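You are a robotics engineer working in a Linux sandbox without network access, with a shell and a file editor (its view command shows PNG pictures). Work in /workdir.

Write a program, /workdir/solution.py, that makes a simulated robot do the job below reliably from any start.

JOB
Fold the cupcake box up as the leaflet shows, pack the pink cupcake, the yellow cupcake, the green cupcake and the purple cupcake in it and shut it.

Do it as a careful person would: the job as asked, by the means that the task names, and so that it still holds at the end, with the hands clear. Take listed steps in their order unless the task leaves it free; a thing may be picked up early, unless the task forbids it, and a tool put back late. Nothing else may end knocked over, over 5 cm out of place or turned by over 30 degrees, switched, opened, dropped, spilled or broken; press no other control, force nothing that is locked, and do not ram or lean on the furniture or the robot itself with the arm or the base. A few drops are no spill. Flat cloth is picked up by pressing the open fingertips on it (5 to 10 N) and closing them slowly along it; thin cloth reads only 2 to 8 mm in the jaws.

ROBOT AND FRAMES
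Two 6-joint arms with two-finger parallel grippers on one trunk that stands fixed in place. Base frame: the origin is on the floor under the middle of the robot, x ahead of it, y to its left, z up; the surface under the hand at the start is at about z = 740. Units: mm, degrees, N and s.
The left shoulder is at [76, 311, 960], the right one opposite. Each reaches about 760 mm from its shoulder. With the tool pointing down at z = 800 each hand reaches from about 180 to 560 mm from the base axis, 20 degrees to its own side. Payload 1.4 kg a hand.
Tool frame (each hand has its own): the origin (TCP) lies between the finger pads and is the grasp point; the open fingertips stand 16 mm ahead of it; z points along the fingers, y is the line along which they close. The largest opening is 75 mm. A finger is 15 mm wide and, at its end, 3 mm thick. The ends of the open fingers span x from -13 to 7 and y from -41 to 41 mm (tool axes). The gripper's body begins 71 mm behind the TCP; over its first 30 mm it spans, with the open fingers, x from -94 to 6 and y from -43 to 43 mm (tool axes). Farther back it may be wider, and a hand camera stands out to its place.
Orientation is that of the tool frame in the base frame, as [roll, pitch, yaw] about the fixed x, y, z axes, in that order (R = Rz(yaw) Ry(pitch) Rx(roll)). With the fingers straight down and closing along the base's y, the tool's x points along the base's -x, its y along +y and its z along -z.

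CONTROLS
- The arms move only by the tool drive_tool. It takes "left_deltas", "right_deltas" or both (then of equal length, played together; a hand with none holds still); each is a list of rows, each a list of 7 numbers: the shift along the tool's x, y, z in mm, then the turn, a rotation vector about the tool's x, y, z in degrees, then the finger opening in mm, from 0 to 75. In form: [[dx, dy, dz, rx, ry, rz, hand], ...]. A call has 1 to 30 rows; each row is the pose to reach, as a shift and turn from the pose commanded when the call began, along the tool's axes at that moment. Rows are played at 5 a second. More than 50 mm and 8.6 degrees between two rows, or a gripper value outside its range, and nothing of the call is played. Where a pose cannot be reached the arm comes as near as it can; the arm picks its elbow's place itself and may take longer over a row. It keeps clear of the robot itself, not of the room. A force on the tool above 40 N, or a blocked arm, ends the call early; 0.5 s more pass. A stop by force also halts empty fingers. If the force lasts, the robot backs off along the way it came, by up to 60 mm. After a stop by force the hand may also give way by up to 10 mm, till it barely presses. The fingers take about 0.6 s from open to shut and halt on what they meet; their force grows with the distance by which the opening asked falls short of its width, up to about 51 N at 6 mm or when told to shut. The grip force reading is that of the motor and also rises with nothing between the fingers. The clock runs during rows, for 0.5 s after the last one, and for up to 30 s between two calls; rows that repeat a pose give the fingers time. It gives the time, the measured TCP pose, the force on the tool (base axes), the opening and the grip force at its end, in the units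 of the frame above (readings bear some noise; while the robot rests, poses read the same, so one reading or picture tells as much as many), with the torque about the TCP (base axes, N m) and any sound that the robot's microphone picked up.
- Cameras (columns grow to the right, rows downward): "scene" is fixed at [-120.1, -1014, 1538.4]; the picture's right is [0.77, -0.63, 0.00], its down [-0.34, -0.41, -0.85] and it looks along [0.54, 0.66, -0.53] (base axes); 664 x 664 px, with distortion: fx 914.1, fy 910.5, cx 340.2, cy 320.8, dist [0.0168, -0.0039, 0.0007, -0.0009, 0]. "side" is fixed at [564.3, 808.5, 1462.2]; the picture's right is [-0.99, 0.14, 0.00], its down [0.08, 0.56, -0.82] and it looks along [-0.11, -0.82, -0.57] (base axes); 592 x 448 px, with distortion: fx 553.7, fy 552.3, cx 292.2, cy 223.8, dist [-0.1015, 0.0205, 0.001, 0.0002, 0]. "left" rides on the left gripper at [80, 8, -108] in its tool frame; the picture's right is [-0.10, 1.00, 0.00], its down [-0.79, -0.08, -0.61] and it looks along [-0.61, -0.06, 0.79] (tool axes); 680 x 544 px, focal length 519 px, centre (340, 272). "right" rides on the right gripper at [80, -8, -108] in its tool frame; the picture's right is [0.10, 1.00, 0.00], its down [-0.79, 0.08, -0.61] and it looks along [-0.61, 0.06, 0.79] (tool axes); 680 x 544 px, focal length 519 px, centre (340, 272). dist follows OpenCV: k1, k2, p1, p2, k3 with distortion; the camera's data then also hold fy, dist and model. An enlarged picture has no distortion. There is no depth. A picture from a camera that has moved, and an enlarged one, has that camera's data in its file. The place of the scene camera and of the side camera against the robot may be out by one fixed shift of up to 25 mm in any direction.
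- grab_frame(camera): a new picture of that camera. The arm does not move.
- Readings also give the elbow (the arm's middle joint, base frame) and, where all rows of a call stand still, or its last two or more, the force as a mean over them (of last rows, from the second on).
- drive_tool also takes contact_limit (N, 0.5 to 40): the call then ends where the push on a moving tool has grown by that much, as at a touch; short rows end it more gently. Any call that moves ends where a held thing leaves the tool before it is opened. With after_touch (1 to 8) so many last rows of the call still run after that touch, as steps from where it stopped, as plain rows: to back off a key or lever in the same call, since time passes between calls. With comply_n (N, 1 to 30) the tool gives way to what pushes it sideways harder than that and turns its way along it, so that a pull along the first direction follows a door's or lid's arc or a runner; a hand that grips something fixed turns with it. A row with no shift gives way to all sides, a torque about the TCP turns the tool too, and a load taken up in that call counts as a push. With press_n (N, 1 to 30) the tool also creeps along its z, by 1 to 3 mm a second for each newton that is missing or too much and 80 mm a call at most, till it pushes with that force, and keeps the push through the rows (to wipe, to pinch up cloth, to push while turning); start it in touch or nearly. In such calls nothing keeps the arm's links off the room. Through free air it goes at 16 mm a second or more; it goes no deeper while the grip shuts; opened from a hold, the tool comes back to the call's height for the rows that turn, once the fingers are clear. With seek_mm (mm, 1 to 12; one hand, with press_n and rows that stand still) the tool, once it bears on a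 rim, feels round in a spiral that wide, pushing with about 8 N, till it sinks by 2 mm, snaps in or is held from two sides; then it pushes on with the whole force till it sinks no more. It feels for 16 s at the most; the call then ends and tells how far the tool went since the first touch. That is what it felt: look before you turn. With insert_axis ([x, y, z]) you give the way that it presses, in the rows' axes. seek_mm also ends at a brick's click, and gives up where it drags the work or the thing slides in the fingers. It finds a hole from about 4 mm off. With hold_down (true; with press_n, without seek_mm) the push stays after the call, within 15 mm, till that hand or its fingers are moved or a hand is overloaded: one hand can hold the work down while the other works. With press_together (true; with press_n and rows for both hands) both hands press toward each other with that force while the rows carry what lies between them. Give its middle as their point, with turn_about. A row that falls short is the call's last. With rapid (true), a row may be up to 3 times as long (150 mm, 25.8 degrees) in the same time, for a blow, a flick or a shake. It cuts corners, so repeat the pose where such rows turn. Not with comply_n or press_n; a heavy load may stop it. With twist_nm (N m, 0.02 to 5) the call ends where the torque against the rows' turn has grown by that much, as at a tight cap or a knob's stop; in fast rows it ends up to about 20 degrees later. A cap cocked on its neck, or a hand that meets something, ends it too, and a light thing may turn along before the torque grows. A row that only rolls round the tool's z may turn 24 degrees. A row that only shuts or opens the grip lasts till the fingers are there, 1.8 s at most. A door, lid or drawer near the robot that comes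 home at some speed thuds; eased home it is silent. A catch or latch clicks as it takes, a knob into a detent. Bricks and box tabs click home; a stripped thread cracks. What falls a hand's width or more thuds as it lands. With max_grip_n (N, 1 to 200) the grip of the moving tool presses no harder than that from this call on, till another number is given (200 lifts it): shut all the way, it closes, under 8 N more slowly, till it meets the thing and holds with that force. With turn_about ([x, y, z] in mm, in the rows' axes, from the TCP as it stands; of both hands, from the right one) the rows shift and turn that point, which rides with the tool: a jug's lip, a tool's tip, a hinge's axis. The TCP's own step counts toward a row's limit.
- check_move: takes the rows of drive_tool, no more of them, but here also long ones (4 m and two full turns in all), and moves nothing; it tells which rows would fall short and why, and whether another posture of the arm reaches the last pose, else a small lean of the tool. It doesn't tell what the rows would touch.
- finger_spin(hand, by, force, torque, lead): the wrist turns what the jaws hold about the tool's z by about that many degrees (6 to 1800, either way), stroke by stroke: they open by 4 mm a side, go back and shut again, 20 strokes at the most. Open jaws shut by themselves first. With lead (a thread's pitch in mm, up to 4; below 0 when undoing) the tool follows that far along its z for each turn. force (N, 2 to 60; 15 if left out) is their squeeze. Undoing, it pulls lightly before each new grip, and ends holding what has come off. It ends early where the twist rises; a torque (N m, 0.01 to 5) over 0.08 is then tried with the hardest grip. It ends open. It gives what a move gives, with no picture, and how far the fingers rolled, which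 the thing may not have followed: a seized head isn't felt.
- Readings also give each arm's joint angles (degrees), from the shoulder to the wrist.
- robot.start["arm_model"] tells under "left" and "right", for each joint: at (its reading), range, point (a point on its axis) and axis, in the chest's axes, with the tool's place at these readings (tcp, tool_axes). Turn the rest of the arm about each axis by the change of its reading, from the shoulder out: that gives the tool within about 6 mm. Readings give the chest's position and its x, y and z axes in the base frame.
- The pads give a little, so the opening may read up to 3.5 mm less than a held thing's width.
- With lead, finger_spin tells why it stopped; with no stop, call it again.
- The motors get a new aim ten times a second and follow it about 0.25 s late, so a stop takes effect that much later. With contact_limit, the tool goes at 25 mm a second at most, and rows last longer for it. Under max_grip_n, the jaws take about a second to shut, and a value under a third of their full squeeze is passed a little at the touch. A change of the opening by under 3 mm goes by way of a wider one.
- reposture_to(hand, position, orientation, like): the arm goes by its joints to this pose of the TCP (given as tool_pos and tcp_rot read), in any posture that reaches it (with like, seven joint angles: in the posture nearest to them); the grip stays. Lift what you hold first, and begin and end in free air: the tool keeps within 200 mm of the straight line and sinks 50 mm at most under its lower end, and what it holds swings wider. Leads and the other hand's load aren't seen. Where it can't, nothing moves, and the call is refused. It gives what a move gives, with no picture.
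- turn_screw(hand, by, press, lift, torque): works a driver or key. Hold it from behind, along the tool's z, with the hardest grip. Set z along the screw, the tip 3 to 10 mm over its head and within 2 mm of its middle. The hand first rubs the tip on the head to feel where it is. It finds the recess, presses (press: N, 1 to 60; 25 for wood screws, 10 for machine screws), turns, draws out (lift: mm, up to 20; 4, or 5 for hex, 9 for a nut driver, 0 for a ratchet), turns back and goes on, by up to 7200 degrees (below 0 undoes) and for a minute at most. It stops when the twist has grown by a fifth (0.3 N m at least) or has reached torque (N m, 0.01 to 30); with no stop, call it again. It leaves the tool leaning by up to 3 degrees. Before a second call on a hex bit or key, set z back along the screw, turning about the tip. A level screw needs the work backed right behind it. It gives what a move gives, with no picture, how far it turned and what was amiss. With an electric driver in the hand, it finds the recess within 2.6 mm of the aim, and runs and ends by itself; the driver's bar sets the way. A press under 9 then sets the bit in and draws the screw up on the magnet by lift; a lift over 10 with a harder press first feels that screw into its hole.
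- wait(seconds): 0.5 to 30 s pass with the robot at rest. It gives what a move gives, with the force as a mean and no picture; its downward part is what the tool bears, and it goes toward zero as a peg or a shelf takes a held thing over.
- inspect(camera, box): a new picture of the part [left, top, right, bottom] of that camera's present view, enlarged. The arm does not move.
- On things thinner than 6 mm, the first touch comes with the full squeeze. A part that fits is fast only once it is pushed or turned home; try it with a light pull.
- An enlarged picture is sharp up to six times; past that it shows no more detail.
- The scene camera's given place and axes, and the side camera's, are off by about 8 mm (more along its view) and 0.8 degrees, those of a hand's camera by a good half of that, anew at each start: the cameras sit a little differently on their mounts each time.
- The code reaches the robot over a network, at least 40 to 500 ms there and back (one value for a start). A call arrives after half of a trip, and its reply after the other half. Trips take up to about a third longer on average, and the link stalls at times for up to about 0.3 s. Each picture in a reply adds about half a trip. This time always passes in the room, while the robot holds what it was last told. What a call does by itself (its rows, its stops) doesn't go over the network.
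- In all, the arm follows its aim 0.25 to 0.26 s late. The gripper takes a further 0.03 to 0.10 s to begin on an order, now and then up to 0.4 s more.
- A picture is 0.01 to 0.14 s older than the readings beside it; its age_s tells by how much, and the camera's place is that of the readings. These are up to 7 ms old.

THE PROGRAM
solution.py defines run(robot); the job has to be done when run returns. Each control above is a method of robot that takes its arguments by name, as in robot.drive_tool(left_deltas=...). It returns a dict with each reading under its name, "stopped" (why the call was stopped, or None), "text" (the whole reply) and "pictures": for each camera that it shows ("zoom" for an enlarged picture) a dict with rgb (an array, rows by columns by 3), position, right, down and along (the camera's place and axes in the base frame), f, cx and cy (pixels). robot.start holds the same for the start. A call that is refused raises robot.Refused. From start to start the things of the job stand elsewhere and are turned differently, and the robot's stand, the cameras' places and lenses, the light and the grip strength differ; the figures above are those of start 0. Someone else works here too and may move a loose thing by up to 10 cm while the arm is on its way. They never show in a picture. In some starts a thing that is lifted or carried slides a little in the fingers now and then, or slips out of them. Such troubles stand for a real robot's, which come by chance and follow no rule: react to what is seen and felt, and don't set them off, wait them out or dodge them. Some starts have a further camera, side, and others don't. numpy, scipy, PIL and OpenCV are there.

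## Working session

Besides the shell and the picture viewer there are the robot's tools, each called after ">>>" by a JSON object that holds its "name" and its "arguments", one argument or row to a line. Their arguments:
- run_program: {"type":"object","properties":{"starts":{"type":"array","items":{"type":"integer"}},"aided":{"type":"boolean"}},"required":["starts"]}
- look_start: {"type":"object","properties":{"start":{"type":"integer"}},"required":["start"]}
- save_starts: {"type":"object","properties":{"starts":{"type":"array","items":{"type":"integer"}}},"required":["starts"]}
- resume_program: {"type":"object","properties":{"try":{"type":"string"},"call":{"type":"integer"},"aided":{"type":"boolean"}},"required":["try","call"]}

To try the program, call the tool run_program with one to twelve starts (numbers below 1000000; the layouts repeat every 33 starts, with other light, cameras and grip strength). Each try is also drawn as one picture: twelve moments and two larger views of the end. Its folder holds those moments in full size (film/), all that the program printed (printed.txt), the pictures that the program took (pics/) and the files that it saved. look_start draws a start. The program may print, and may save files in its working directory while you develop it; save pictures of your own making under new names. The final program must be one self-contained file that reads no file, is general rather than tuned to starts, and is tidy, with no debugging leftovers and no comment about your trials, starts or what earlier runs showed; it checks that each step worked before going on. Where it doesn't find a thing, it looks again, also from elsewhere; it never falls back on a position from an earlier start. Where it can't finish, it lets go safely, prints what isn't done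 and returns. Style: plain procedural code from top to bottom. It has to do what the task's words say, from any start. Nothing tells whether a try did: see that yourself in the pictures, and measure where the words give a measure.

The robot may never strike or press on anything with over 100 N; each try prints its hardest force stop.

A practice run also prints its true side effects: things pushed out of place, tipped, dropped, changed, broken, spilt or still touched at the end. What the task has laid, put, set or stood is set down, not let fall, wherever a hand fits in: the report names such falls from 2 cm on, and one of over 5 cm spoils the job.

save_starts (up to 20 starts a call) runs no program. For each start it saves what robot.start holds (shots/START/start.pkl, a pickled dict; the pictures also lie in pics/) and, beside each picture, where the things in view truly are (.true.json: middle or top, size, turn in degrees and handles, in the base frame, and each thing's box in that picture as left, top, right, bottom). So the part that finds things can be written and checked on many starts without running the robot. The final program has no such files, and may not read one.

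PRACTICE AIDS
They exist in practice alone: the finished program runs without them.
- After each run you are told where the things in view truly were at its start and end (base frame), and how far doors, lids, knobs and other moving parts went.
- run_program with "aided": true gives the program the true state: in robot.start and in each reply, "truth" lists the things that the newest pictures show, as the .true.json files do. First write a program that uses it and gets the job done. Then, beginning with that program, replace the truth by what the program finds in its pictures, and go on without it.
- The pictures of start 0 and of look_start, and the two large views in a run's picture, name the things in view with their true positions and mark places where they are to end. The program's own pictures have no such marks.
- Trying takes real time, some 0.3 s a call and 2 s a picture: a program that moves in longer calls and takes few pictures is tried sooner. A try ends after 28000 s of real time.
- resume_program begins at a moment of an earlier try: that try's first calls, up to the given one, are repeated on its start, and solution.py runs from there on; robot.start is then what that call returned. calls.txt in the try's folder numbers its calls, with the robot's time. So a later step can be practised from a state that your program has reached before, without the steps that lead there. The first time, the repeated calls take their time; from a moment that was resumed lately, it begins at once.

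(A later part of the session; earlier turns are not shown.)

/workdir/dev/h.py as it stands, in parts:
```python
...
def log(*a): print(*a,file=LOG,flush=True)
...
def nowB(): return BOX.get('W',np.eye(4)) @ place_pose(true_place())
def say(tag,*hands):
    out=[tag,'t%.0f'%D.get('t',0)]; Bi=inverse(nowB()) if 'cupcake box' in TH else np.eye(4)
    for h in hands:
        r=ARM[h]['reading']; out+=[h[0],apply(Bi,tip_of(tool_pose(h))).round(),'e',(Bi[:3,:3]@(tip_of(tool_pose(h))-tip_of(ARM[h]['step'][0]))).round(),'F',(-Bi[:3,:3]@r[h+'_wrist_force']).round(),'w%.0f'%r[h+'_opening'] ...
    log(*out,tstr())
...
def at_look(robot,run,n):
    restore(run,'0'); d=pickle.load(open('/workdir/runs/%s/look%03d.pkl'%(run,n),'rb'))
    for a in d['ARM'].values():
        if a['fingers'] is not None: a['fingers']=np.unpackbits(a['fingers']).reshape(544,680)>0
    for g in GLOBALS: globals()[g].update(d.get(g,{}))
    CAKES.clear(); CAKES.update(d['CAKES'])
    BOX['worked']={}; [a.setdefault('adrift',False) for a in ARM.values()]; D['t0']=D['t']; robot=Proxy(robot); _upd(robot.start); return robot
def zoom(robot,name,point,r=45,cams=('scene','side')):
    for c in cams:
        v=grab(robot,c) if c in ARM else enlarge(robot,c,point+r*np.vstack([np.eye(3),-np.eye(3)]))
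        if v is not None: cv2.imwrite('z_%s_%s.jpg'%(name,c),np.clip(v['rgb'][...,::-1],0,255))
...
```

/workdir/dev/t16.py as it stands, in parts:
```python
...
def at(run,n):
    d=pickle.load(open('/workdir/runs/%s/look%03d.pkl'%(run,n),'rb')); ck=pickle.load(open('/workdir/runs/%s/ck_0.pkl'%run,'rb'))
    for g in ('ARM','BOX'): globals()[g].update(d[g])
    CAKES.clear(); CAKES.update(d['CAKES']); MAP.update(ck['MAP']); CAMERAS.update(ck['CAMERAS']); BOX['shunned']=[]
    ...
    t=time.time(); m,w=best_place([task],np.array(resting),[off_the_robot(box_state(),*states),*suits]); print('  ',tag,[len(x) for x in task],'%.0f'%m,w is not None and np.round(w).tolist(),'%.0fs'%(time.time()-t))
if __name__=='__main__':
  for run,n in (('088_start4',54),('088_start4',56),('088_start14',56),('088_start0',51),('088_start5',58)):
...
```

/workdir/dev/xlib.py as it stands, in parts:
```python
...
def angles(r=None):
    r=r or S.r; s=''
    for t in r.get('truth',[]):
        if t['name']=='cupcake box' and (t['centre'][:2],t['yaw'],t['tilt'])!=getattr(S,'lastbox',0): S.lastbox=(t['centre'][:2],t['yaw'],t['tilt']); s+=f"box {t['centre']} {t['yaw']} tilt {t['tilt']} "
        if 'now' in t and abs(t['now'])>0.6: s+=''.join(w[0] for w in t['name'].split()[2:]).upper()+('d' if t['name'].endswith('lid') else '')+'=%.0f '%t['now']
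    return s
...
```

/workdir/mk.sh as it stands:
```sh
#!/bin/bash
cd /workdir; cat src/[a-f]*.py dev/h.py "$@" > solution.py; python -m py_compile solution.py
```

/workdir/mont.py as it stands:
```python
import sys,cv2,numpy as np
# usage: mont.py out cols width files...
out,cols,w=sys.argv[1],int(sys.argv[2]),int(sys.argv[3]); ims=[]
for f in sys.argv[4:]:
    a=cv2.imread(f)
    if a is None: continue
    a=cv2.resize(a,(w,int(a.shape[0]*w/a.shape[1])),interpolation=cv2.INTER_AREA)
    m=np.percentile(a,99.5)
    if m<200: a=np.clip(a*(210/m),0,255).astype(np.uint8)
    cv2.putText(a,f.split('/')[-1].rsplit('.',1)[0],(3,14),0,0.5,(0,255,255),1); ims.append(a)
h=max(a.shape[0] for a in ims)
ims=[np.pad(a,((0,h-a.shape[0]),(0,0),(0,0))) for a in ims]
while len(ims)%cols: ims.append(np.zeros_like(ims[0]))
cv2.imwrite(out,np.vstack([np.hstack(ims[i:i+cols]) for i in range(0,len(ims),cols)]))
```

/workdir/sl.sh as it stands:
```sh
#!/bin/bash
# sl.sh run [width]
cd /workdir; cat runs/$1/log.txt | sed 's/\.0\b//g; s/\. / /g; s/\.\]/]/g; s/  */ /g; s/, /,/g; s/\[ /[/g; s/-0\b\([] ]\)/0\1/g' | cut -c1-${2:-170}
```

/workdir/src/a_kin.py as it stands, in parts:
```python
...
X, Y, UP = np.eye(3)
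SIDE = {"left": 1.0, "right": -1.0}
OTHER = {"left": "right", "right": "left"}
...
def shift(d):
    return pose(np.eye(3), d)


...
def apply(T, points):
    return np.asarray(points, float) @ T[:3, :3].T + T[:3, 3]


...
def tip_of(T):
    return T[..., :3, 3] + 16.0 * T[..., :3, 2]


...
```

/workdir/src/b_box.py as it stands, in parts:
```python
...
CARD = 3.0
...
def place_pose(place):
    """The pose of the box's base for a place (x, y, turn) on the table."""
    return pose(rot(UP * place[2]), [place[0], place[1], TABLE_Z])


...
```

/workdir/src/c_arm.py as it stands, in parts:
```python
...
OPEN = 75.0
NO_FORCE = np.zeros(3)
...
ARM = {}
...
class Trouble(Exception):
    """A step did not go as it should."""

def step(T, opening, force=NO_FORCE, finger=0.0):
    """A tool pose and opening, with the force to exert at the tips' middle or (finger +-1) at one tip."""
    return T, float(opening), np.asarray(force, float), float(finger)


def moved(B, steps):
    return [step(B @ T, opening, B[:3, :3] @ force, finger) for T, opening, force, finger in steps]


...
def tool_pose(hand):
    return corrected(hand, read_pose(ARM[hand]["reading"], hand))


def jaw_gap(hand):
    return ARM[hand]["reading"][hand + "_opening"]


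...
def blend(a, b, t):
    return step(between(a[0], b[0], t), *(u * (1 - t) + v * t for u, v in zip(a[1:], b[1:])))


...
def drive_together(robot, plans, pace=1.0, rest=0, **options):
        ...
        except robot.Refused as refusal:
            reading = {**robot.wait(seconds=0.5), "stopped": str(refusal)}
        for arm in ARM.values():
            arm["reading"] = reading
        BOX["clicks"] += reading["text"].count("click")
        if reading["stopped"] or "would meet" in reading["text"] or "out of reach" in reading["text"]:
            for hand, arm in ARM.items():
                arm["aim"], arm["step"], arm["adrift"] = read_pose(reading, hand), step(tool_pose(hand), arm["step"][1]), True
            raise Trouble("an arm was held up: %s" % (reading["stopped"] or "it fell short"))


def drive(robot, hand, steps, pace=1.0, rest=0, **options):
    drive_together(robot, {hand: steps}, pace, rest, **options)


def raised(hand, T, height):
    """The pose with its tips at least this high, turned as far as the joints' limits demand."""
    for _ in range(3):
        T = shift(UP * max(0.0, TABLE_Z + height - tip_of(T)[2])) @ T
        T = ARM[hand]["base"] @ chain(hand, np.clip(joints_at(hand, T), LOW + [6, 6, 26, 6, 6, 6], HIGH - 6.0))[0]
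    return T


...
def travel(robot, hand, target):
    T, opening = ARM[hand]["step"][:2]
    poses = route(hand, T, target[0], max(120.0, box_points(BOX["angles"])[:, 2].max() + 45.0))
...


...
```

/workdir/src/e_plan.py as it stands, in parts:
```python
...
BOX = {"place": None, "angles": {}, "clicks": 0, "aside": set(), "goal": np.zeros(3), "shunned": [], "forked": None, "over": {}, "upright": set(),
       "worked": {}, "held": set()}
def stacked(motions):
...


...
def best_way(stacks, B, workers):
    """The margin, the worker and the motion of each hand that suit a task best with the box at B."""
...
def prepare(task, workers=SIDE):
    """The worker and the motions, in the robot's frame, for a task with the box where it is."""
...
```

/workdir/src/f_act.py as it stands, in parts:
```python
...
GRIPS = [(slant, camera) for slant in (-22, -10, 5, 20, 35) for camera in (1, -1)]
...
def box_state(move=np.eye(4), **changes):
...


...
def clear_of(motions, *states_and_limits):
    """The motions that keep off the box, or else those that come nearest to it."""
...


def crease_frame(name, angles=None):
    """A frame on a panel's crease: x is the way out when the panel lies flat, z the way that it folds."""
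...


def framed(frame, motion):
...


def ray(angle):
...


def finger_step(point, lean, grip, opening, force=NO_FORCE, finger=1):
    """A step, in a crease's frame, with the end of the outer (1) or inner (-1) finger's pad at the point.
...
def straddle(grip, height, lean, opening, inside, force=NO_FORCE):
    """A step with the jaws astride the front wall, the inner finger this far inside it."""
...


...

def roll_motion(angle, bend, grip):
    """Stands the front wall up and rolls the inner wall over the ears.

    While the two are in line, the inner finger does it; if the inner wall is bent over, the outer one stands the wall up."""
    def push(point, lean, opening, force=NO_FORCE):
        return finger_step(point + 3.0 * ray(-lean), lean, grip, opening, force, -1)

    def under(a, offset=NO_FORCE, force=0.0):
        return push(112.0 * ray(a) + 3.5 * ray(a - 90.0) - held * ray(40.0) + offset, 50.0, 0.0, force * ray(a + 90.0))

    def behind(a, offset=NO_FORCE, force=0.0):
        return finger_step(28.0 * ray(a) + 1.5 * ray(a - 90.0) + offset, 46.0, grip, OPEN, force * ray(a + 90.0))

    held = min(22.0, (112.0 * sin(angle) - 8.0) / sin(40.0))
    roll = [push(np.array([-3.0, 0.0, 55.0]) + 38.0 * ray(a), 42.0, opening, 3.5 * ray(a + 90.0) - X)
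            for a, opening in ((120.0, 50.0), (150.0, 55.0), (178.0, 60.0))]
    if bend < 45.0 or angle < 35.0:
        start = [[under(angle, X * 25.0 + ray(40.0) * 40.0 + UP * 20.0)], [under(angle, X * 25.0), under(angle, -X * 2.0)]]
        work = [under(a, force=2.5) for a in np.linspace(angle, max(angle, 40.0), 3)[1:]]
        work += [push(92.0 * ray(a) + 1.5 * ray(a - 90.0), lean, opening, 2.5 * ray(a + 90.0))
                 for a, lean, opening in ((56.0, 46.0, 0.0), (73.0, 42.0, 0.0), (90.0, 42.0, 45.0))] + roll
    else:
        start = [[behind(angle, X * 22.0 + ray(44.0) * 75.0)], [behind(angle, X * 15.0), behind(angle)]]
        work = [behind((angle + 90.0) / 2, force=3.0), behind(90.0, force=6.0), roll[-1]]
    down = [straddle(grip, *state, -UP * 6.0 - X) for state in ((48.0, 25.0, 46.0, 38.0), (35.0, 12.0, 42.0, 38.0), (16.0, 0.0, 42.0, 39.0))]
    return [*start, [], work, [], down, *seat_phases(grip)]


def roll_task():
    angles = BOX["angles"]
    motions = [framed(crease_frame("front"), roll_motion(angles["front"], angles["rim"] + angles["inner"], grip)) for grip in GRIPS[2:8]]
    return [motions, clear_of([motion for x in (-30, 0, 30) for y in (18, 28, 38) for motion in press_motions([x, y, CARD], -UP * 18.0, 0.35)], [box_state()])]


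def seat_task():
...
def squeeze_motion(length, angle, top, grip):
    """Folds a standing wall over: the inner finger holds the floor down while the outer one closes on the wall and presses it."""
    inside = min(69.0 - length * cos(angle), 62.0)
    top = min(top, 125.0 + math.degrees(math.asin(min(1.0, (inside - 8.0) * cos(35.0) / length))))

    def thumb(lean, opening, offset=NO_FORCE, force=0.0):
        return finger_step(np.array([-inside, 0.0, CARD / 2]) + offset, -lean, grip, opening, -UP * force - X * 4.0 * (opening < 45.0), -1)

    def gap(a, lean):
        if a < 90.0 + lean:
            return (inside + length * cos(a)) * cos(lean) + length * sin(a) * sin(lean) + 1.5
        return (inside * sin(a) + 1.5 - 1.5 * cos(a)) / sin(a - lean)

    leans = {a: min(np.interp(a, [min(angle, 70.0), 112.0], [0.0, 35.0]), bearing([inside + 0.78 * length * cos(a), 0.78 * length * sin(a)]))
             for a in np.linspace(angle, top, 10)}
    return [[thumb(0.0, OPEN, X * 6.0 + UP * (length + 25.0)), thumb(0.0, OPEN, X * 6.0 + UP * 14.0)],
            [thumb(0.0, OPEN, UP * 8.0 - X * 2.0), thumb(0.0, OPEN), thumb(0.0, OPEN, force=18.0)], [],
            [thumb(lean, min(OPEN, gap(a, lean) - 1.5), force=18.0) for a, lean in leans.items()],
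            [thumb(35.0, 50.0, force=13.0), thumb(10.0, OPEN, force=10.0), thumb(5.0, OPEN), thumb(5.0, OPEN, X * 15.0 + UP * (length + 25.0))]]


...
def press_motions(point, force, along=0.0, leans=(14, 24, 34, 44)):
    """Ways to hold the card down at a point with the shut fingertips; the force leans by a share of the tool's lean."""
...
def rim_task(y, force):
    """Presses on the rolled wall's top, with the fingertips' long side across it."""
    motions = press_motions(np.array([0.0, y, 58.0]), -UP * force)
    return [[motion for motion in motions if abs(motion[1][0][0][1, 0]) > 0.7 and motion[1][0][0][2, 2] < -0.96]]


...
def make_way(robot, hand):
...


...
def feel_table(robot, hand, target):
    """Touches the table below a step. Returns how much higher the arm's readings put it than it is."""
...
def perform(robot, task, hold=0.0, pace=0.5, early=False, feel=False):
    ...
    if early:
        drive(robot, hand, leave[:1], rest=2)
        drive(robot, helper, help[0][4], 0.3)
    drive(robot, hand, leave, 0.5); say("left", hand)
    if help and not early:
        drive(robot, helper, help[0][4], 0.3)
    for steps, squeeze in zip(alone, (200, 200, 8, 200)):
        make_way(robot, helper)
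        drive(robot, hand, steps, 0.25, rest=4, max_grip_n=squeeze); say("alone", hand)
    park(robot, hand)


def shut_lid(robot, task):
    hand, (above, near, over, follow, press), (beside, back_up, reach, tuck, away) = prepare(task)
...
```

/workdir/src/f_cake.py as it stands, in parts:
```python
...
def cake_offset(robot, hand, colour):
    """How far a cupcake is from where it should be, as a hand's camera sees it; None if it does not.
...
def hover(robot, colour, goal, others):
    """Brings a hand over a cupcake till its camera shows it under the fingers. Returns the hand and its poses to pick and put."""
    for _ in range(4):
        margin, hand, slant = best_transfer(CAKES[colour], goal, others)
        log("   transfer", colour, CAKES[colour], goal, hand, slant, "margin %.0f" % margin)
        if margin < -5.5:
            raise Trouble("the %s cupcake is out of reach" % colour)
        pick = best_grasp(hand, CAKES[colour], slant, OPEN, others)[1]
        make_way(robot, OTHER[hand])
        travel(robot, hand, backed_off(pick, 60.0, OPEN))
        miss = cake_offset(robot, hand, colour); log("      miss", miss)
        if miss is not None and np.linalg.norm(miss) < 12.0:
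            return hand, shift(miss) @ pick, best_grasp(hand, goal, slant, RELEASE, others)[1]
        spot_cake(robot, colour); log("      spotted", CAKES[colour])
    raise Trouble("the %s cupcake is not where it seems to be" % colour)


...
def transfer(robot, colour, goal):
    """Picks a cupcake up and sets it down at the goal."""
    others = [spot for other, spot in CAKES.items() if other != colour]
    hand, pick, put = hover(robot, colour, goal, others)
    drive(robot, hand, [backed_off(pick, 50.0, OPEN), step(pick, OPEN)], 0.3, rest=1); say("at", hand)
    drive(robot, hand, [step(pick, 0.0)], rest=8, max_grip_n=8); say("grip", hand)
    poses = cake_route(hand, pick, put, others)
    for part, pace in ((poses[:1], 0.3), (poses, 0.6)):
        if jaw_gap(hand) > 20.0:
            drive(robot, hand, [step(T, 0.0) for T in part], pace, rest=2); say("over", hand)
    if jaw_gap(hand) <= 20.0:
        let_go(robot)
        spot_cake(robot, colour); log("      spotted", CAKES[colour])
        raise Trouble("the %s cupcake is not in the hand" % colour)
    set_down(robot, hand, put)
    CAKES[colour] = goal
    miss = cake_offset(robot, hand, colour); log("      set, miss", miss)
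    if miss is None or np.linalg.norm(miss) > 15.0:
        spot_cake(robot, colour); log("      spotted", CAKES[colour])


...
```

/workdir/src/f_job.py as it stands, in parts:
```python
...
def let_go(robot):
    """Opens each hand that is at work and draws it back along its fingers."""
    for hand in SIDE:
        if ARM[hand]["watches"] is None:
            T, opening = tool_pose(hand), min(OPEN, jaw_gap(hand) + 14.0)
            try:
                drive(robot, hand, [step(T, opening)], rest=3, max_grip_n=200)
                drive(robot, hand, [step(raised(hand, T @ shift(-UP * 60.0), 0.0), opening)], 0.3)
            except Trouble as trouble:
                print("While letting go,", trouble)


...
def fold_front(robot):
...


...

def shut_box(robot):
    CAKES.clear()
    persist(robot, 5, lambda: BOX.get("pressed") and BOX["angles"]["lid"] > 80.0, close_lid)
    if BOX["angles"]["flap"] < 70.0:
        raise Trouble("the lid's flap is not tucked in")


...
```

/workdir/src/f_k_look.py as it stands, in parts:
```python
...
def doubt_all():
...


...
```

```bash
cd /workdir; python - <<'E'
import re
def sub(f,a,b,n=1):
    s=open(f).read(); assert s.count(a)>=1,(f,a); open(f,'w').write(s.replace(a,b) if n==0 else s.replace(a,b,n))
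A='src/f_act.py'; J='src/f_job.py'; C='src/c_arm.py'; K='src/f_cake.py'
sub(A,'''    """Presses on the rolled wall's top, with the fingertips' long side across it."""
    motions = press_motions(np.array([0.0, y, 58.0]), -UP * force)
    return [[motion for motion in motions if abs(motion[1][0][0][1, 0]) > 0.7 and motion[1][0][0][2, 2] < -0.96]]''',
'''    """Presses on the rolled wall's top, with the fingertips' long side across it and level, or lower on the inside."""
    motions = press_motions(np.array([0.0, y, 58.0]), -UP * force, leans=(14,))
    return [[motion for motion in motions if abs(motion[1][0][0][1, 0]) > 0.7 and motion[1][0][0][1, 2] < 0.01]]''')
sub(J,'''    if BOX["angles"]["flap"] < 70.0:
        raise Trouble("the lid's flap is not tucked in")
''','')
sub(J,'''def shut_box(robot):
''','''def shut_box(robot):
    """Shuts the lid. It stays down only if its flap is tucked in behind the front wall."""
''')
sub(A,'-UP * force - X * 4.0 * (opening < 45.0), -1)','-UP * force - X * 5.5 * (opening < 45.0), -1)')
sub(A,'[thumb(0.0, OPEN, UP * 8.0 - X * 2.0), thumb(0.0, OPEN), thumb(0.0, OPEN, force=18.0)]','[thumb(0.0, OPEN, UP * 8.0 - X * 2.0), thumb(0.0, OPEN, -UP * 5.0), thumb(0.0, OPEN, force=18.0)]')
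sub(A,'''    def behind(a, offset=NO_FORCE, force=0.0):
        return finger_step(28.0 * ray(a) + 1.5 * ray(a - 90.0) + offset, 46.0, grip, OPEN, force * ray(a + 90.0))
''','''    def behind(a, offset=NO_FORCE, force=0.0, radius=42.0, lean=46.0, opening=OPEN):
        return finger_step(radius * ray(a) + 1.5 * ray(a - 90.0) + offset, lean, grip, opening, force * ray(a + 90.0))
''')
sub(A,'''    roll = [push(np.array([-3.0, 0.0, 55.0]) + 38.0 * ray(a), 42.0, opening, 3.5 * ray(a + 90.0) - X)
            for a, opening in ((120.0, 50.0), (150.0, 55.0), (178.0, 60.0))]
''','''    down = [straddle(grip, *state, -UP * 6.0 - X) for state in ((48.0, 25.0, 46.0, 38.0), (35.0, 12.0, 42.0, 38.0), (16.0, 0.0, 42.0, 39.0))]
''')
sub(A,'''(90.0, 42.0, 45.0))] + roll
    else:
        start = [[behind(angle, X * 22.0 + ray(44.0) * 75.0)], [behind(angle, X * 15.0), behind(angle)]]
        work = [behind((angle + 90.0) / 2, force=3.0), behind(90.0, force=6.0), roll[-1]]
    down = [straddle(grip, *state, -UP * 6.0 - X) for state in ((48.0, 25.0, 46.0, 38.0), (35.0, 12.0, 42.0, 38.0), (16.0, 0.0, 42.0, 39.0))]
''','''(90.0, 42.0, 45.0))]
        work += [push(np.array([-3.0, 0.0, 55.0]) + 38.0 * ray(a), 42.0, opening, 3.5 * ray(a + 90.0) - X)
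                 for a, opening in ((120.0, 50.0), (150.0, 55.0), (178.0, 60.0))]
    else:
        start = [[behind(angle, X * 10.0 + ray(44.0) * 70.0)], [behind(angle, X * 9.0), behind(angle)]]
        work = [behind((angle + 90.0) / 2, force=3.0), behind(90.0, force=6.0)]
        work += [behind(90.0, NO_FORCE, 6.0, *state) for state in ((42.0, 30.0, 48.0), (31.0, 20.0, 44.0), (23.0, 8.0, 42.0))]
        down = down[-1:]
''')
sub(C,'''def step(T, opening''','''class Slip(Trouble):
    """Something that the jaws touched from both sides has left them."""


def step(T, opening''')
sub(C,'''            raise Trouble("an arm was held up: %s" % (reading["stopped"] or "it fell short"))''',
'''            why = reading["stopped"] or "it fell short"
            raise (Slip if "left the tool" in why else Trouble)("an arm was held up: " + why)''')
sub(A,'''        drive(robot, hand, steps, 0.25, rest=4, max_grip_n=squeeze); say("alone", hand)
''','''        try:
            drive(robot, hand, steps, 0.25, rest=4, max_grip_n=squeeze); say("alone", hand)
        except Slip as slip:
            print("Going on:", slip); say("slip", hand)
''')
sub(C,'''def raised(hand''','''def arrive(robot, hand):
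    """Waits till a hand has come to rest; an arm that stretches far is slow to get there."""
    for _ in range(5):
        before = tip_of(tool_pose(hand))
        drive(robot, hand, [ARM[hand]["step"]], rest=1)
        if np.linalg.norm(tip_of(tool_pose(hand)) - before) < 2.0:
            return


def raised(hand''')
sub(K,'''0.3, rest=1); say("at", hand)''','''0.3)
    arrive(robot, hand); say("at", hand)''')
sub(K,'''        miss = cake_offset(robot, hand, colour); log("      miss", miss)''','''        arrive(robot, hand)
        miss = cake_offset(robot, hand, colour); log("      miss", miss)''')
E
cat > dev/e22.py <<'E'
look=truth_look
def run(robot):
    robot=at_look(robot,'089_start16',42)
    hand,(above,near,take,work,leave,*alone),help=prepare(roll_task()); helper=OTHER[hand]
    make_way(robot,helper); make_way(robot,hand)
    travel(robot,helper,help[0][0]); drive(robot,helper,help[0][1:],0.6); drive(robot,helper,help[1],0.2)
    travel(robot,hand,above[0]); drive(robot,hand,above[1:],0.6)
    lift=shift(UP*feel_table(robot,hand,near[0])); near,work=moved(lift,near),moved(lift,work)
    drive(robot,hand,near,.18); drive(robot,hand,work,0.3); say('work',hand)
    drive(robot,helper,help[4],0.3); make_way(robot,helper); say('free',hand)
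    last=work[-1]
    try:
      for s in alone[0]:
        for t in (.5,1):
            drive(robot,hand,[blend(last,s,t)],0.25); say('d',hand)
        last=s
    except Slip as e: say('slip',hand)
    zoom(robot,'a',apply(nowB(),[0,-70,40]),70)
    for steps,sq in zip(alone[1:],(200,8,200)):
        try: drive(robot,hand,steps,0.25,rest=4,max_grip_n=sq); say('alone',hand)
        except Slip: say('slip',hand)
E
./mk.sh dev/e22.py
```

```text
(no output)
```

>>> {"name": "resume_program", "arguments": {
  "try": "089_start16",
  "call": 550,
  "aided": true
}}

```text
start 16: the program ran to its end; ended at 1476 s after 22 calls; force stops 0; side effects: none; picture: runs/090_start16/film.png
truly, at the start (base frame, mm): cupcake box middle [340.0, -202.0, 741.0], turned -57.0 degrees; pink cupcake middle [680.0, 144.0, 761.0], turned 165.0 degrees; cupcake box inside top [341.0, -201.0, 743.0], turned -57.0 degrees; yellow cupcake middle [366.0, 39.0, 761.0], turned 138.0 degrees; green cupcake middle [558.0, 85.0, 761.0], turned -34.0 degrees; purple cupcake middle [708.0, 2.0, 761.0], turned 148.0 degrees; cupcake box right side middle [397.0, -288.0, 741.0], turned to -0.0 degrees (shut 90.0, open 0.0); cupcake box right front ear middle [307.0, -347.0, 741.0], turned to -0.0 degrees (shut 90.0, open 0.0); cupcake box front wall middle [250.0, -261.0, 741.0], turned to -0.0 degrees (shut 90.0, open 0.0); cupcake box right back ear middle [487.0, -228.0, 741.0], turned to 0.0 degrees (shut 90.0, open 0.0); cupcake box back wall middle [430.0, -142.0, 741.0], turned to -0.0 degrees (shut 90.0, open 0.0); cupcake box wall top middle [225.0, -278.0, 741.0], turned to -0.0 degrees (shut 90.0, open 0.0); cupcake box left side middle [283.0, -116.0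, 741.0], turned to -0.0 degrees (shut 90.0, open 0.0); cupcake box inner wall middle [200.0, -294.0, 741.0], turned to -0.0 degrees (shut 90.0, open 0.0); cupcake box left front ear middle [194.0, -175.0, 741.0], turned to -0.0 degrees (shut 90.0, open 0.0); cupcake box left back ear middle [373.0, -56.0, 741.0], turned to 0.0 degrees (shut 90.0, open 0.0)
truly, at the end (base frame, mm): cupcake box middle [330.0, -2.0, 741.0], turned 1.0 degrees; pink cupcake middle [571.0, 283.0, 761.0], turned 124.0 degrees; cupcake box inside top [330.0, 0.0, 743.0], turned 1.0 degrees; yellow cupcake middle [490.0, 220.0, 761.0], turned 168.0 degrees; green cupcake middle [568.0, 207.0, 761.0], turned -36.0 degrees; purple cupcake middle [599.0, 178.0, 761.0], turned 113.0 degrees; cupcake box wall top middle [331.0, -80.0, 795.0], turned to 78.0 degrees (shut 90.0, open 0.0); cupcake box inner wall middle [331.0, -76.0, 770.0], turned to 101.0 degrees (shut 90.0, open 0.0); cupcake box front wall middle [331.0, -83.0, 768.0], turned to 89.6 degrees (shut 90.0, open 0.0); cupcake box left front ear middle [283.0, -81.0, 768.0], turned to 89.6 degrees (shut 90.0, open 0.0); cupcake box right front ear middle [378.0, -80.0, 768.0], turned to 89.6 degrees (shut 90.0, open 0.0); cupcake box left side middle [253.0, -3.0, 768.0], turned to 89.9 degrees (shut 90.0, open 0.0); cupcake box right side middle [406.0, -1.0, 768.0], turned to 89.8 degrees (shut 90.0, open 0.0); cupcake box left back ear middle [282.0, 77.0, 768.0], turned to 87.9 degrees (shut 90.0, open 0.0); cupcake box right back ear middle [376.0, 78.0, 768.0], turned to 87.2 degrees (shut 90.0, open 0.0); cupcake box back wall middle [328.0, 107.0, 743.0], turned to 3.1 degrees (shut 90.0, open 0.0)
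truly, parts that move: cupcake box right side turns from 90 (shut) to 0 (open) degrees: -0 at the start, -0 to 147 on the way, 89.8 at the end; cupcake box right front ear turns from 90 (shut) to 0 (open) degrees: -0 at the start, -25.1 to 151.5 on the way, 89.6 at the end; cupcake box front wall turns from 90 (shut) to 0 (open) degrees: -0 at the start, -1.4 to 90.3 on the way, 89.6 at the end; cupcake box right back ear turns from 90 (shut) to 0 (open) degrees: 0 at the start, -25.4 to 148.4 on the way, 87.2 at the end; cupcake box back wall turns from 90 (shut) to 0 (open) degrees: -0 at the start, -0 to 19.8 on the way, 3.1 at the end; cupcake box wall top turns from 90 (shut) to 0 (open) degrees: -0 at the start, -0.3 to 97.9 on the way, 78 at the end; cupcake box left side turns from 90 (shut) to 0 (open) degrees: -0 at the start, -0 to 149.1 on the way, 89.9 at the end; cupcake box inner wall turns from 90 (shut) to 0 (open) degrees: -0 at the start, -0 to 108.1 on the way, 101 at the end
[ WARN:0@729.453] global loadsave.cpp:1063 imwrite_ Unsupported depth image for selected encoder is fallbacked to CV_8U.
```

```bash
cd /workdir; ./sl.sh 090_start16 200; python mont.py pics/m.png 2 600 runs/090_start16/z_a_*.jpg
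```

```text
 way right [3,66] margin 11
 felt -2.3
work t1450 r [1 -60 35] e [0 1 1] F [0 0 -3] w60 box(331,-1,741,1 t0) F=90 T=82 I=11 
free t1456 r [1 -60 35] e [0 1 1] F [0 0 -2] w60 
d t1458 r [-1 -60 31] e [-3 -3 -6] F [0 0 -1] w53 box(331,-4,741,1 t0) rs=90 T=96 
d t1460 r [-2 -62 33] e [-3 -5 -6] F [0 0 -4] w49 I=14 
d t1462 r [-3 -61 32] e [-4 -3 -4] F [0 -1 -3] w44 box(331,-3,741,1 t0) I=20 
d t1464 r [-2 -60 28] e [-4 -3 -4] F [-2 0 -4] w42 box(331,-4,741,1 t0) I=29 
d t1465 r [-2 -60 23] e [-4 -3 -2] F [1 1 -3] w42 I=34 
d t1467 r [-2 -61 13] e [-4 -4 -5] F [0 0 -2] w42 I=45 
alone t1469 r [-2 -77 18] e [-4 -3 -3] F [0 0 0] w8 box(331,-1,747,1 t2) T=72 I=108 
alone t1472 r [-2 -77 12] e [-4 -3 -2] F [-1 1 0] w9 box(330,-1,742,1 t0) T=75 I=105 
alone t1476 r [1 -55 90] e [-2 -1 -2] F [-1 1 0] w75 box(330,-2,741,1 t0) T=78 I=101 
```

```bash
cd /workdir; cat > dev/e22.py <<'E'
look=dev_look
def run(robot):
    robot=at_look(robot,'089_start16',42)
    hand,(above,near,take,work,leave,*alone),help=prepare(roll_task()); helper=OTHER[hand]
    make_way(robot,helper); make_way(robot,hand)
    travel(robot,helper,help[0][0]); drive(robot,helper,help[0][1:],0.6); drive(robot,helper,help[1],0.2)
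    travel(robot,hand,above[0]); drive(robot,hand,above[1:],0.6)
    lift=shift(UP*feel_table(robot,hand,near[0])); near,work=moved(lift,near),moved(lift,work)
    drive(robot,hand,near,.18); drive(robot,hand,work,0.3); say('work',hand)
    drive(robot,helper,help[4],0.3); make_way(robot,helper); say('free',hand)
    try:
        drive(robot,hand,alone[0],0.25,rest=4); say('down',hand)
    except Slip as e: say('slip',hand)
    drive(robot,hand,[blend(alone[0][-1],alone[1][1],0.6)],0.25,rest=4); say('part',hand)
    doubt_all(); let_go(robot); say('go',hand); look(robot)
    fold_front(robot)
E
./mk.sh dev/e22.py
```

```text
(no output)
```

>>> {"name": "resume_program", "arguments": {
  "try": "089_start16",
  "call": 550,
  "aided": true
}}

```text
start 16: the program crashed; ended at 1835 s after 123 calls; force stops 0; side effects: none; picture: runs/091_start16/film.png
truly, at the start (base frame, mm): cupcake box middle [340.0, -202.0, 741.0], turned -57.0 degrees; pink cupcake middle [680.0, 144.0, 761.0], turned 165.0 degrees; cupcake box inside top [341.0, -201.0, 743.0], turned -57.0 degrees; yellow cupcake middle [366.0, 39.0, 761.0], turned 138.0 degrees; green cupcake middle [558.0, 85.0, 761.0], turned -34.0 degrees; purple cupcake middle [708.0, 2.0, 761.0], turned 148.0 degrees; cupcake box right side middle [397.0, -288.0, 741.0], turned to -0.0 degrees (shut 90.0, open 0.0); cupcake box right front ear middle [307.0, -347.0, 741.0], turned to -0.0 degrees (shut 90.0, open 0.0); cupcake box front wall middle [250.0, -261.0, 741.0], turned to -0.0 degrees (shut 90.0, open 0.0); cupcake box right back ear middle [487.0, -228.0, 741.0], turned to 0.0 degrees (shut 90.0, open 0.0); cupcake box back wall middle [430.0, -142.0, 741.0], turned to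 -0.0 degrees (shut 90.0, open 0.0); cupcake box wall top middle [225.0, -278.0, 741.0], turned to -0.0 degrees (shut 90.0, open 0.0); cupcake box left side middle [283.0, -116.0, 741.0], turned to -0.0 degrees (shut 90.0, open 0.0); cupcake box inner wall middle [200.0, -294.0, 741.0], turned to -0.0 degrees (shut 90.0, open 0.0); cupcake box left front ear middle [194.0, -175.0, 741.0], turned to -0.0 degrees (shut 90.0, open 0.0); cupcake box left back ear middle [373.0, -56.0, 741.0], turned to 0.0 degrees (shut 90.0, open 0.0)
truly, at the end (base frame, mm): cupcake box middle [336.0, -7.0, 741.0], turned 3.0 degrees; pink cupcake middle [571.0, 283.0, 761.0], turned 124.0 degrees; cupcake box inside top [336.0, -6.0, 743.0], turned 3.0 degrees; yellow cupcake middle [490.0, 220.0, 761.0], turned 168.0 degrees; green cupcake middle [568.0, 207.0, 761.0], turned -36.0 degrees; purple cupcake middle [599.0, 178.0, 761.0], turned 113.0 degrees; cupcake box wall top middle [342.0, -121.0, 786.0], turned to 56.6 degrees (shut 90.0, open 0.0); cupcake box inner wall middle [341.0, -97.0, 803.0], turned to 41.3 degrees (shut 90.0, open 0.0); cupcake box front wall middle [342.0, -105.0, 762.0], turned to 51.4 degrees (shut 90.0, open 0.0); cupcake box left front ear middle [293.0, -88.0, 768.0], turned to 89.2 degrees (shut 90.0, open 0.0); cupcake box lid middle [325.0, 204.0, 749.0], turned to -0.8 degrees (shut 90.0, open 0.0); cupcake box lid flap middle [320.0, 302.0, 755.0], turned to 0.6 degrees (shut 90.0, open 0.0); cupcake box right lid wing middle [417.0, 212.0, 750.0], turned to 0.9 degrees (shut 90.0, open 0.0); cupcake box left lid wing middle [233.0, 202.0, 750.0], turned to 0.8 degrees (shut 90.0, open 0.0); cupcake box right front ear middle [389.0, -83.0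, 769.0], turned to 88.9 degrees (shut 90.0, open 0.0); cupcake box right back ear middle [380.0, 75.0, 769.0], turned to 87.6 degrees (shut 90.0, open 0.0)
truly, parts that move: cupcake box right side turns from 90 (shut) to 0 (open) degrees: -0 at the start, -0 to 90 on the way, 89.7 at the end; cupcake box right front ear turns from 90 (shut) to 0 (open) degrees: -0 at the start, -0 to 90 on the way, 88.9 at the end; cupcake box front wall turns from 90 (shut) to 0 (open) degrees: -0 at the start, -0 to 90.4 on the way, 51.4 at the end; cupcake box right back ear turns from 90 (shut) to 0 (open) degrees: 0 at the start, 0 to 88.3 on the way, 87.6 at the end; cupcake box back wall turns from 90 (shut) to 0 (open) degrees: -0 at the start, -0 to 4.9 on the way, 3.9 at the end; cupcake box wall top turns from 90 (shut) to 0 (open) degrees: -0 at the start, -0 to 97.8 on the way, 56.6 at the end; cupcake box left side turns from 90 (shut) to 0 (open) degrees: -0 at the start, -0 to 90.1 on the way, 89.8 at the end; cupcake box inner wall turns from 90 (shut) to 0 (open) degrees: -0 at the start, -0 to 83 on the way, 41.3 at the end
Trying again: there is no room to work on the box
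Trying again: there is no room to work on the box
Trying again: there is no room to work on the box
Trying again: there is no room to work on the box
Trying again: there is no room to work on the box
Trying again: there is no room to work on the box
Trying again: there is no room to work on the box
Trying again: there is no room to work on the box
Traceback (most recent call last):
  File "solution.py", line 2371, in run
    fold_front(robot)
    ~~~~~~~~~~^^^^^^^
  File "solution.py", line 1918, in fold_front
    persist(robot, 8, lambda: BOX.get("latched"), roll_front)
    ~~~~~~~^^^^^^^^^^^^^^^^^^^^^^^^^^^^^^^^^^^^^^^^^^^^^^^^^^
  File "solution.py", line 1761, in persist
    raise Trouble("it did not work in %d tries" % tries)
<run_path>.Trouble: it did not work in 8 tries
```

```bash
cd /workdir; ./sl.sh 091_start16 200
```

```text
 way right [3,66] margin 11
 felt -2.3
work t1450 r [1 -61 36] e [-1 1 2] F [-1 1 -3] w60 box(331,-1,741,1 t0) F=90 T=81 I=11 
free t1456 r [1 -60 36] e [-1 1 2] F [-1 1 -2] w60 
down t1462 r [-2 -60 14] e [-4 -5 -4] F [1 1 -3] w42 box(331,-5,741,1 t0) rs=90 T=98 I=43 
part t1464 r [0 -72 19] e [-2 5 -1] F [-2 0 -2] w19 box(331,8,743,1 t1) T=83 I=83 
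go t1467 r [-8 -58 75] e [-3 -1 -4] F [-2 -1 1] w33 box(331,-8,775,2 t20) F=87 B=5 T=80 I=65 lfe=89 
 fit q0.85 ['right front ear','left front ear'] moved 12
look n43 c577 T~61(57) I~37(41) t1481 box(336,-7,741,3 t0) F=51 T=57 I=41 
== roll_task () t1481
 place [324 -7 2] -> False 75.3s
TROUBLE there is no room to work on the box
state t1481 l [15 215 343] e [1 0 0] F [0 0 1] w75 r [-49 -285 292] e [-1 -1 0] F [0 0 1] w75 
 fit q0.85 ['right front ear'] moved 0
look n44 c589 t1526 
== roll_task () t1526
 place [324 -7 2] -> False 86.4s
TROUBLE there is no room to work on the box
state t1526 l [25 212 341] e [-1 -1 -2] F [1 0 1] w75 r [13 -288 293] e [-1 -2 1] F [0 0 -1] w75 
 fit q0.85 ['right front ear','left front ear'] moved 0
look n45 c601 t1571 
== roll_task () t1571
 place [324 -7 2] -> False 83.0s
TROUBLE there is no room to work on the box
state t1571 l [13 216 344] e [-1 0 0] F [1 -1 0] w75 r [-49 -285 292] e [-2 -2 0] F [1 -1 2] w75 
 fit q0.85 ['right front ear'] moved 0
look n46 c613 t1615 
== roll_task () t1615
 place [324 -7 2] -> False 73.1s
TROUBLE there is no room to work on the box
state t1615 l [24 213 344] e [-2 -1 1] F [0 0 0] w75 r [15 -286 292] e [1 0 0] F [2 0 2] w75 
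 fit q0.84 ['right front ear','left front ear'] moved 0
look n47 c625 t1658 
== roll_task () t1658
 place [324 -7 2] -> False 63.6s
TROUBLE there is no room to work on the box
state t1658 l [14 215 343] e [0 0 0] F [1 -1 2] w75 r [-48 -286 292] e [0 -2 0] F [0 -1 0] w75 
 fit q0.85 ['right front ear','left front ear'] moved 0
look n48 c637 t1703 
== roll_task () t1703
 place [324 -7 2] -> False 77.5s
TROUBLE there is no room to work on the box
state t1703 l [13 217 342] e [-1 1 -1] F [1 0 0] w75 r [-48 -284 292] e [0 -1 0] F [0 0 0] w75 
 fit q0.85 ['right front ear'] moved 0
look n49 c649 t1747 
== roll_task () t1747
 place [324 -7 2] -> False 79.3s
TROUBLE there is no room to work on the box
state t1747 l [27 215 342] e [1 2 -1] F [0 0 0] w75 r [13 -286 292] e [-1 0 0] F [0 0 0] w75 
 fit q0.85 ['right front ear','left front ear'] moved 0
look n50 c661 t1791 
== roll_task () t1791
 place [324 -7 2] -> False 76.5s
TROUBLE there is no room to work on the box
state t1791 l [13 217 343] e [-1 2 0] F [2 0 0] w75 r [-49 -284 292] e [-1 0 1] F [0 -1 0] w75 
 fit q0.85 ['right front ear','left front ear'] moved 0
look n51 c673 t1834 
```

```bash
cd /workdir; cat dev/lib.py | head -20; cat > dev/t17.py <<'E'
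exec(open('/workdir/dev/t16.py').read().split("if __name__")[0])
at('089_start16',43)
task=roll_task(); print([len(x) for x in task])
def cut(task,n): return [[m[:3]+[m[3][:n]]+m[4:] for m in task[0]],task[1]]
holds={'y18-38':task[1],'y45':clear_of([m for x in(-40,0,40) for m in press_motions([x,48,CARD],-UP*18.,.35,leans=(34,44,54))],[box_state()]),
 'lid':clear_of([m for y in(110,160) for m in press_motions([0,y,CARD],-UP*18.,.35)],[box_state()])}
for hn,h in holds.items():
  for n in (2,3,4,5):
    st=[stacked(x) for x in cut([task[0],h],n)]
    print(hn,n,[round(float(best_way(st,place_pose(p),SIDE)[0])) for p in ([320,0,0],[360,-120,0],[320,-80,0],[400,-80,180],[400,0,150],[400,-100,-30],[440,-40,180])])
E
python dev/t17.py
```

```text
import glob, pickle, json, sys, time
exec(''.join(open(f).read() for f in sorted(glob.glob('/workdir/src/[a-f]*.py'))))
np.set_printoptions(precision=1, suppress=True, linewidth=220)
def log(*a): pass
D={}
class R: pass
def start(s):
    r=R(); r.start=pickle.load(open(f'/workdir/shots/{s}/start.pkl','rb')); CAST.clear(); start_arms(r)
    truth={}
    for f in glob.glob(f'/workdir/shots/{s}/pics/*.true.json'):
        for t in json.load(open(f))['things']: truth[t['name']]=t
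    return r,truth
def save(name,ims,cols):
    h=max(i.shape[0] for i in ims); w=max(i.shape[1] for i in ims)
    out=np.zeros((h*((len(ims)+cols-1)//cols),w*cols,3),np.uint8)
    for k,i in enumerate(ims): out[k//cols*h:k//cols*h+i.shape[0],k%cols*w:k%cols*w+i.shape[1]]=np.clip(i,0,255) if i.ndim==3 else np.clip(i,0,255)[...,None]
    cv2.imwrite(name,out[...,::-1])
[6, 243]
y18-38 2 [8, 12, 9, 9, 9, 8, 9]
y18-38 3 [0, 5, 2, 2, 4, 7, 1]
y18-38 4 [-5, 0, -3, -5, -2, 0, -5]
y18-38 5 [-8, -8, -8, -8, -9, -8, -8]
y45 2 [-3, 3, -3, 3, -2, 1, 4]
y45 3 [-14, -4, -13, -6, -6, -2, -5]
y45 4 [-19, -8, -16, -10, -11, -7, -10]
y45 5 [-23, -15, -21, -17, -16, -10, -17]
lid 2 [-82, 15, 15, 16, 15, 15, 16]
lid 3 [-82, 15, 15, 16, 15, 15, 16]
lid 4 [-82, 15, 15, 15, 15, 15, 15]
lid 5 [-82, 15, 14, 15, 12, 15, 15]
```

```bash
cd /workdir; python - <<'E'
def sub(f,a,b,n=1):
    s=open(f).read(); assert s.count(a)>=1,(f,a); open(f,'w').write(s.replace(a,b) if n==0 else s.replace(a,b,n))
A='src/f_act.py'; J='src/f_job.py'
sub(A,'def roll_motion(angle, bend, grip):','def roll_motion(angle, bent, grip):')
sub(A,'    if bend < 45.0 or angle < 35.0:','    if not bent:')
sub(A,'''    angles = BOX["angles"]
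    motions = [framed(crease_frame("front"), roll_motion(angles["front"], angles["rim"] + angles["inner"], grip)) for grip in GRIPS[2:8]]
    return [motions, clear_of([motion for x in (-30, 0, 30) for y in (18, 28, 38) for motion in press_motions([x, y, CARD], -UP * 18.0, 0.35)], [box_state()])]''',
'''    angles = BOX["angles"]
    bent = angles["rim"] + angles["inner"] >= 45.0 and angles["front"] >= 35.0
    places = [(0, 120), (0, 170)] if bent else [(x, y) for x in (-30, 0, 30) for y in (18, 28, 38)]
    return [[framed(crease_frame("front"), roll_motion(angles["front"], bent, grip)) for grip in GRIPS[2:8]],
            clear_of([motion for x, y in places for motion in press_motions([x, y, CARD], -UP * 18.0, 0.35)], [box_state()])]''')
sub(A,'opening, force * ray(a + 90.0))\n\n    held','opening, force * ray(a + 105.0))\n\n    held')
sub(J,'min(OPEN, jaw_gap(hand) + 14.0)','min(OPEN, jaw_gap(hand) + 20.0)')
E
sed -i 's/^    fold_front(robot)/    try: persist(robot,4,lambda: BOX.get("latched"),roll_front)\n    except Trouble as e: log(e)/' dev/e22.py; ./mk.sh dev/e22.py
```

```text
(no output)
```

>>> {"name": "resume_program", "arguments": {
  "try": "089_start16",
  "call": 550,
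  "aided": true
}}

```text
start 16: the program ran to its end; ended at 1802 s after 172 calls; force stops 0; side effects: none; picture: runs/092_start16/film.png
truly, at the start (base frame, mm): cupcake box middle [340.0, -202.0, 741.0], turned -57.0 degrees; pink cupcake middle [680.0, 144.0, 761.0], turned 165.0 degrees; cupcake box inside top [341.0, -201.0, 743.0], turned -57.0 degrees; yellow cupcake middle [366.0, 39.0, 761.0], turned 138.0 degrees; green cupcake middle [558.0, 85.0, 761.0], turned -34.0 degrees; purple cupcake middle [708.0, 2.0, 761.0], turned 148.0 degrees; cupcake box right side middle [397.0, -288.0, 741.0], turned to -0.0 degrees (shut 90.0, open 0.0); cupcake box right front ear middle [307.0, -347.0, 741.0], turned to -0.0 degrees (shut 90.0, open 0.0); cupcake box front wall middle [250.0, -261.0, 741.0], turned to -0.0 degrees (shut 90.0, open 0.0); cupcake box right back ear middle [487.0, -228.0, 741.0], turned to 0.0 degrees (shut 90.0, open 0.0); cupcake box back wall middle [430.0, -142.0, 741.0], turned to -0.0 degrees (shut 90.0, open 0.0); cupcake box wall top middle [225.0, -278.0, 741.0], turned to -0.0 degrees (shut 90.0, open 0.0); cupcake box left side middle [283.0, -116.0, 741.0], turned to -0.0 degrees (shut 90.0, open 0.0); cupcake box inner wall middle [200.0, -294.0, 741.0], turned to -0.0 degrees (shut 90.0, open 0.0); cupcake box left front ear middle [194.0, -175.0, 741.0], turned to -0.0 degrees (shut 90.0, open 0.0); cupcake box left back ear middle [373.0, -56.0, 741.0], turned to 0.0 degrees (shut 90.0, open 0.0)
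truly, at the end (base frame, mm): cupcake box middle [376.0, -137.0, 741.0], turned 15.0 degrees; pink cupcake middle [571.0, 283.0, 761.0], turned 124.0 degrees; cupcake box inside top [376.0, -135.0, 743.0], turned 15.0 degrees; yellow cupcake middle [490.0, 220.0, 761.0], turned 168.0 degrees; green cupcake middle [568.0, 207.0, 761.0], turned -36.0 degrees; purple cupcake middle [599.0, 178.0, 761.0], turned 113.0 degrees; cupcake box inner wall middle [400.0, -222.0, 801.0], turned to 45.4 degrees (shut 90.0, open 0.0); cupcake box wall top middle [406.0, -246.0, 787.0], turned to 56.4 degrees (shut 90.0, open 0.0); cupcake box left front ear middle [351.0, -225.0, 768.0], turned to 89.4 degrees (shut 90.0, open 0.0); cupcake box front wall middle [402.0, -232.0, 763.0], turned to 52.1 degrees (shut 90.0, open 0.0); cupcake box right front ear middle [444.0, -201.0, 769.0], turned to 88.6 degrees (shut 90.0, open 0.0); leaflet middle [500.0, -518.0, 873.0], turned -131.0 degrees; cupcake box left side middle [302.0, -157.0, 768.0], turned to 89.3 degrees (shut 90.0, open 0.0); cupcake box lid flap middle [295.0, 161.0, 756.0], turned to 0.5 degrees (shut 90.0, open 0.0); cupcake box right side middle [451.0, -117.0, 768.0], turned to 88.2 degrees (shut 90.0, open 0.0); cupcake box left lid wing middle [231.0, 45.0, 750.0], turned to 0.8 degrees (shut 90.0, open 0.0)
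truly, parts that move: cupcake box right side turns from 90 (shut) to 0 (open) degrees: -0 at the start, -0 to 92 on the way, 88.2 at the end; cupcake box right front ear turns from 90 (shut) to 0 (open) degrees: -0 at the start, -0 to 90.9 on the way, 88.6 at the end; cupcake box front wall turns from 90 (shut) to 0 (open) degrees: -0 at the start, -0 to 90.5 on the way, 52.1 at the end; cupcake box right back ear turns from 90 (shut) to 0 (open) degrees: 0 at the start, 0 to 88.3 on the way, 87.4 at the end; cupcake box back wall turns from 90 (shut) to 0 (open) degrees: -0 at the start, -0 to 5.2 on the way, 4 at the end; cupcake box wall top turns from 90 (shut) to 0 (open) degrees: -0 at the start, -0 to 97.6 on the way, 56.4 at the end; cupcake box left side turns from 90 (shut) to 0 (open) degrees: -0 at the start, -0 to 92 on the way, 89.3 at the end; cupcake box inner wall turns from 90 (shut) to 0 (open) degrees: -0 at the start, -0 to 88.5 on the way, 45.4 at the end
Trying again: an arm was held up: stopped in row 21 (right hand): the held thing left the tool; the commanded pose is now the measured one
Trying again: an arm was held up: stopped in row 23 (right hand): the held thing left the tool; the commanded pose is now the measured one
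Trying again: an arm was held up: stopped in row 24 (right hand): the held thing left the tool; the commanded pose is now the measured one
Trying again: an arm was held up: stopped in row 21 (right hand): the held thing left the tool; the commanded pose is now the measured one
```

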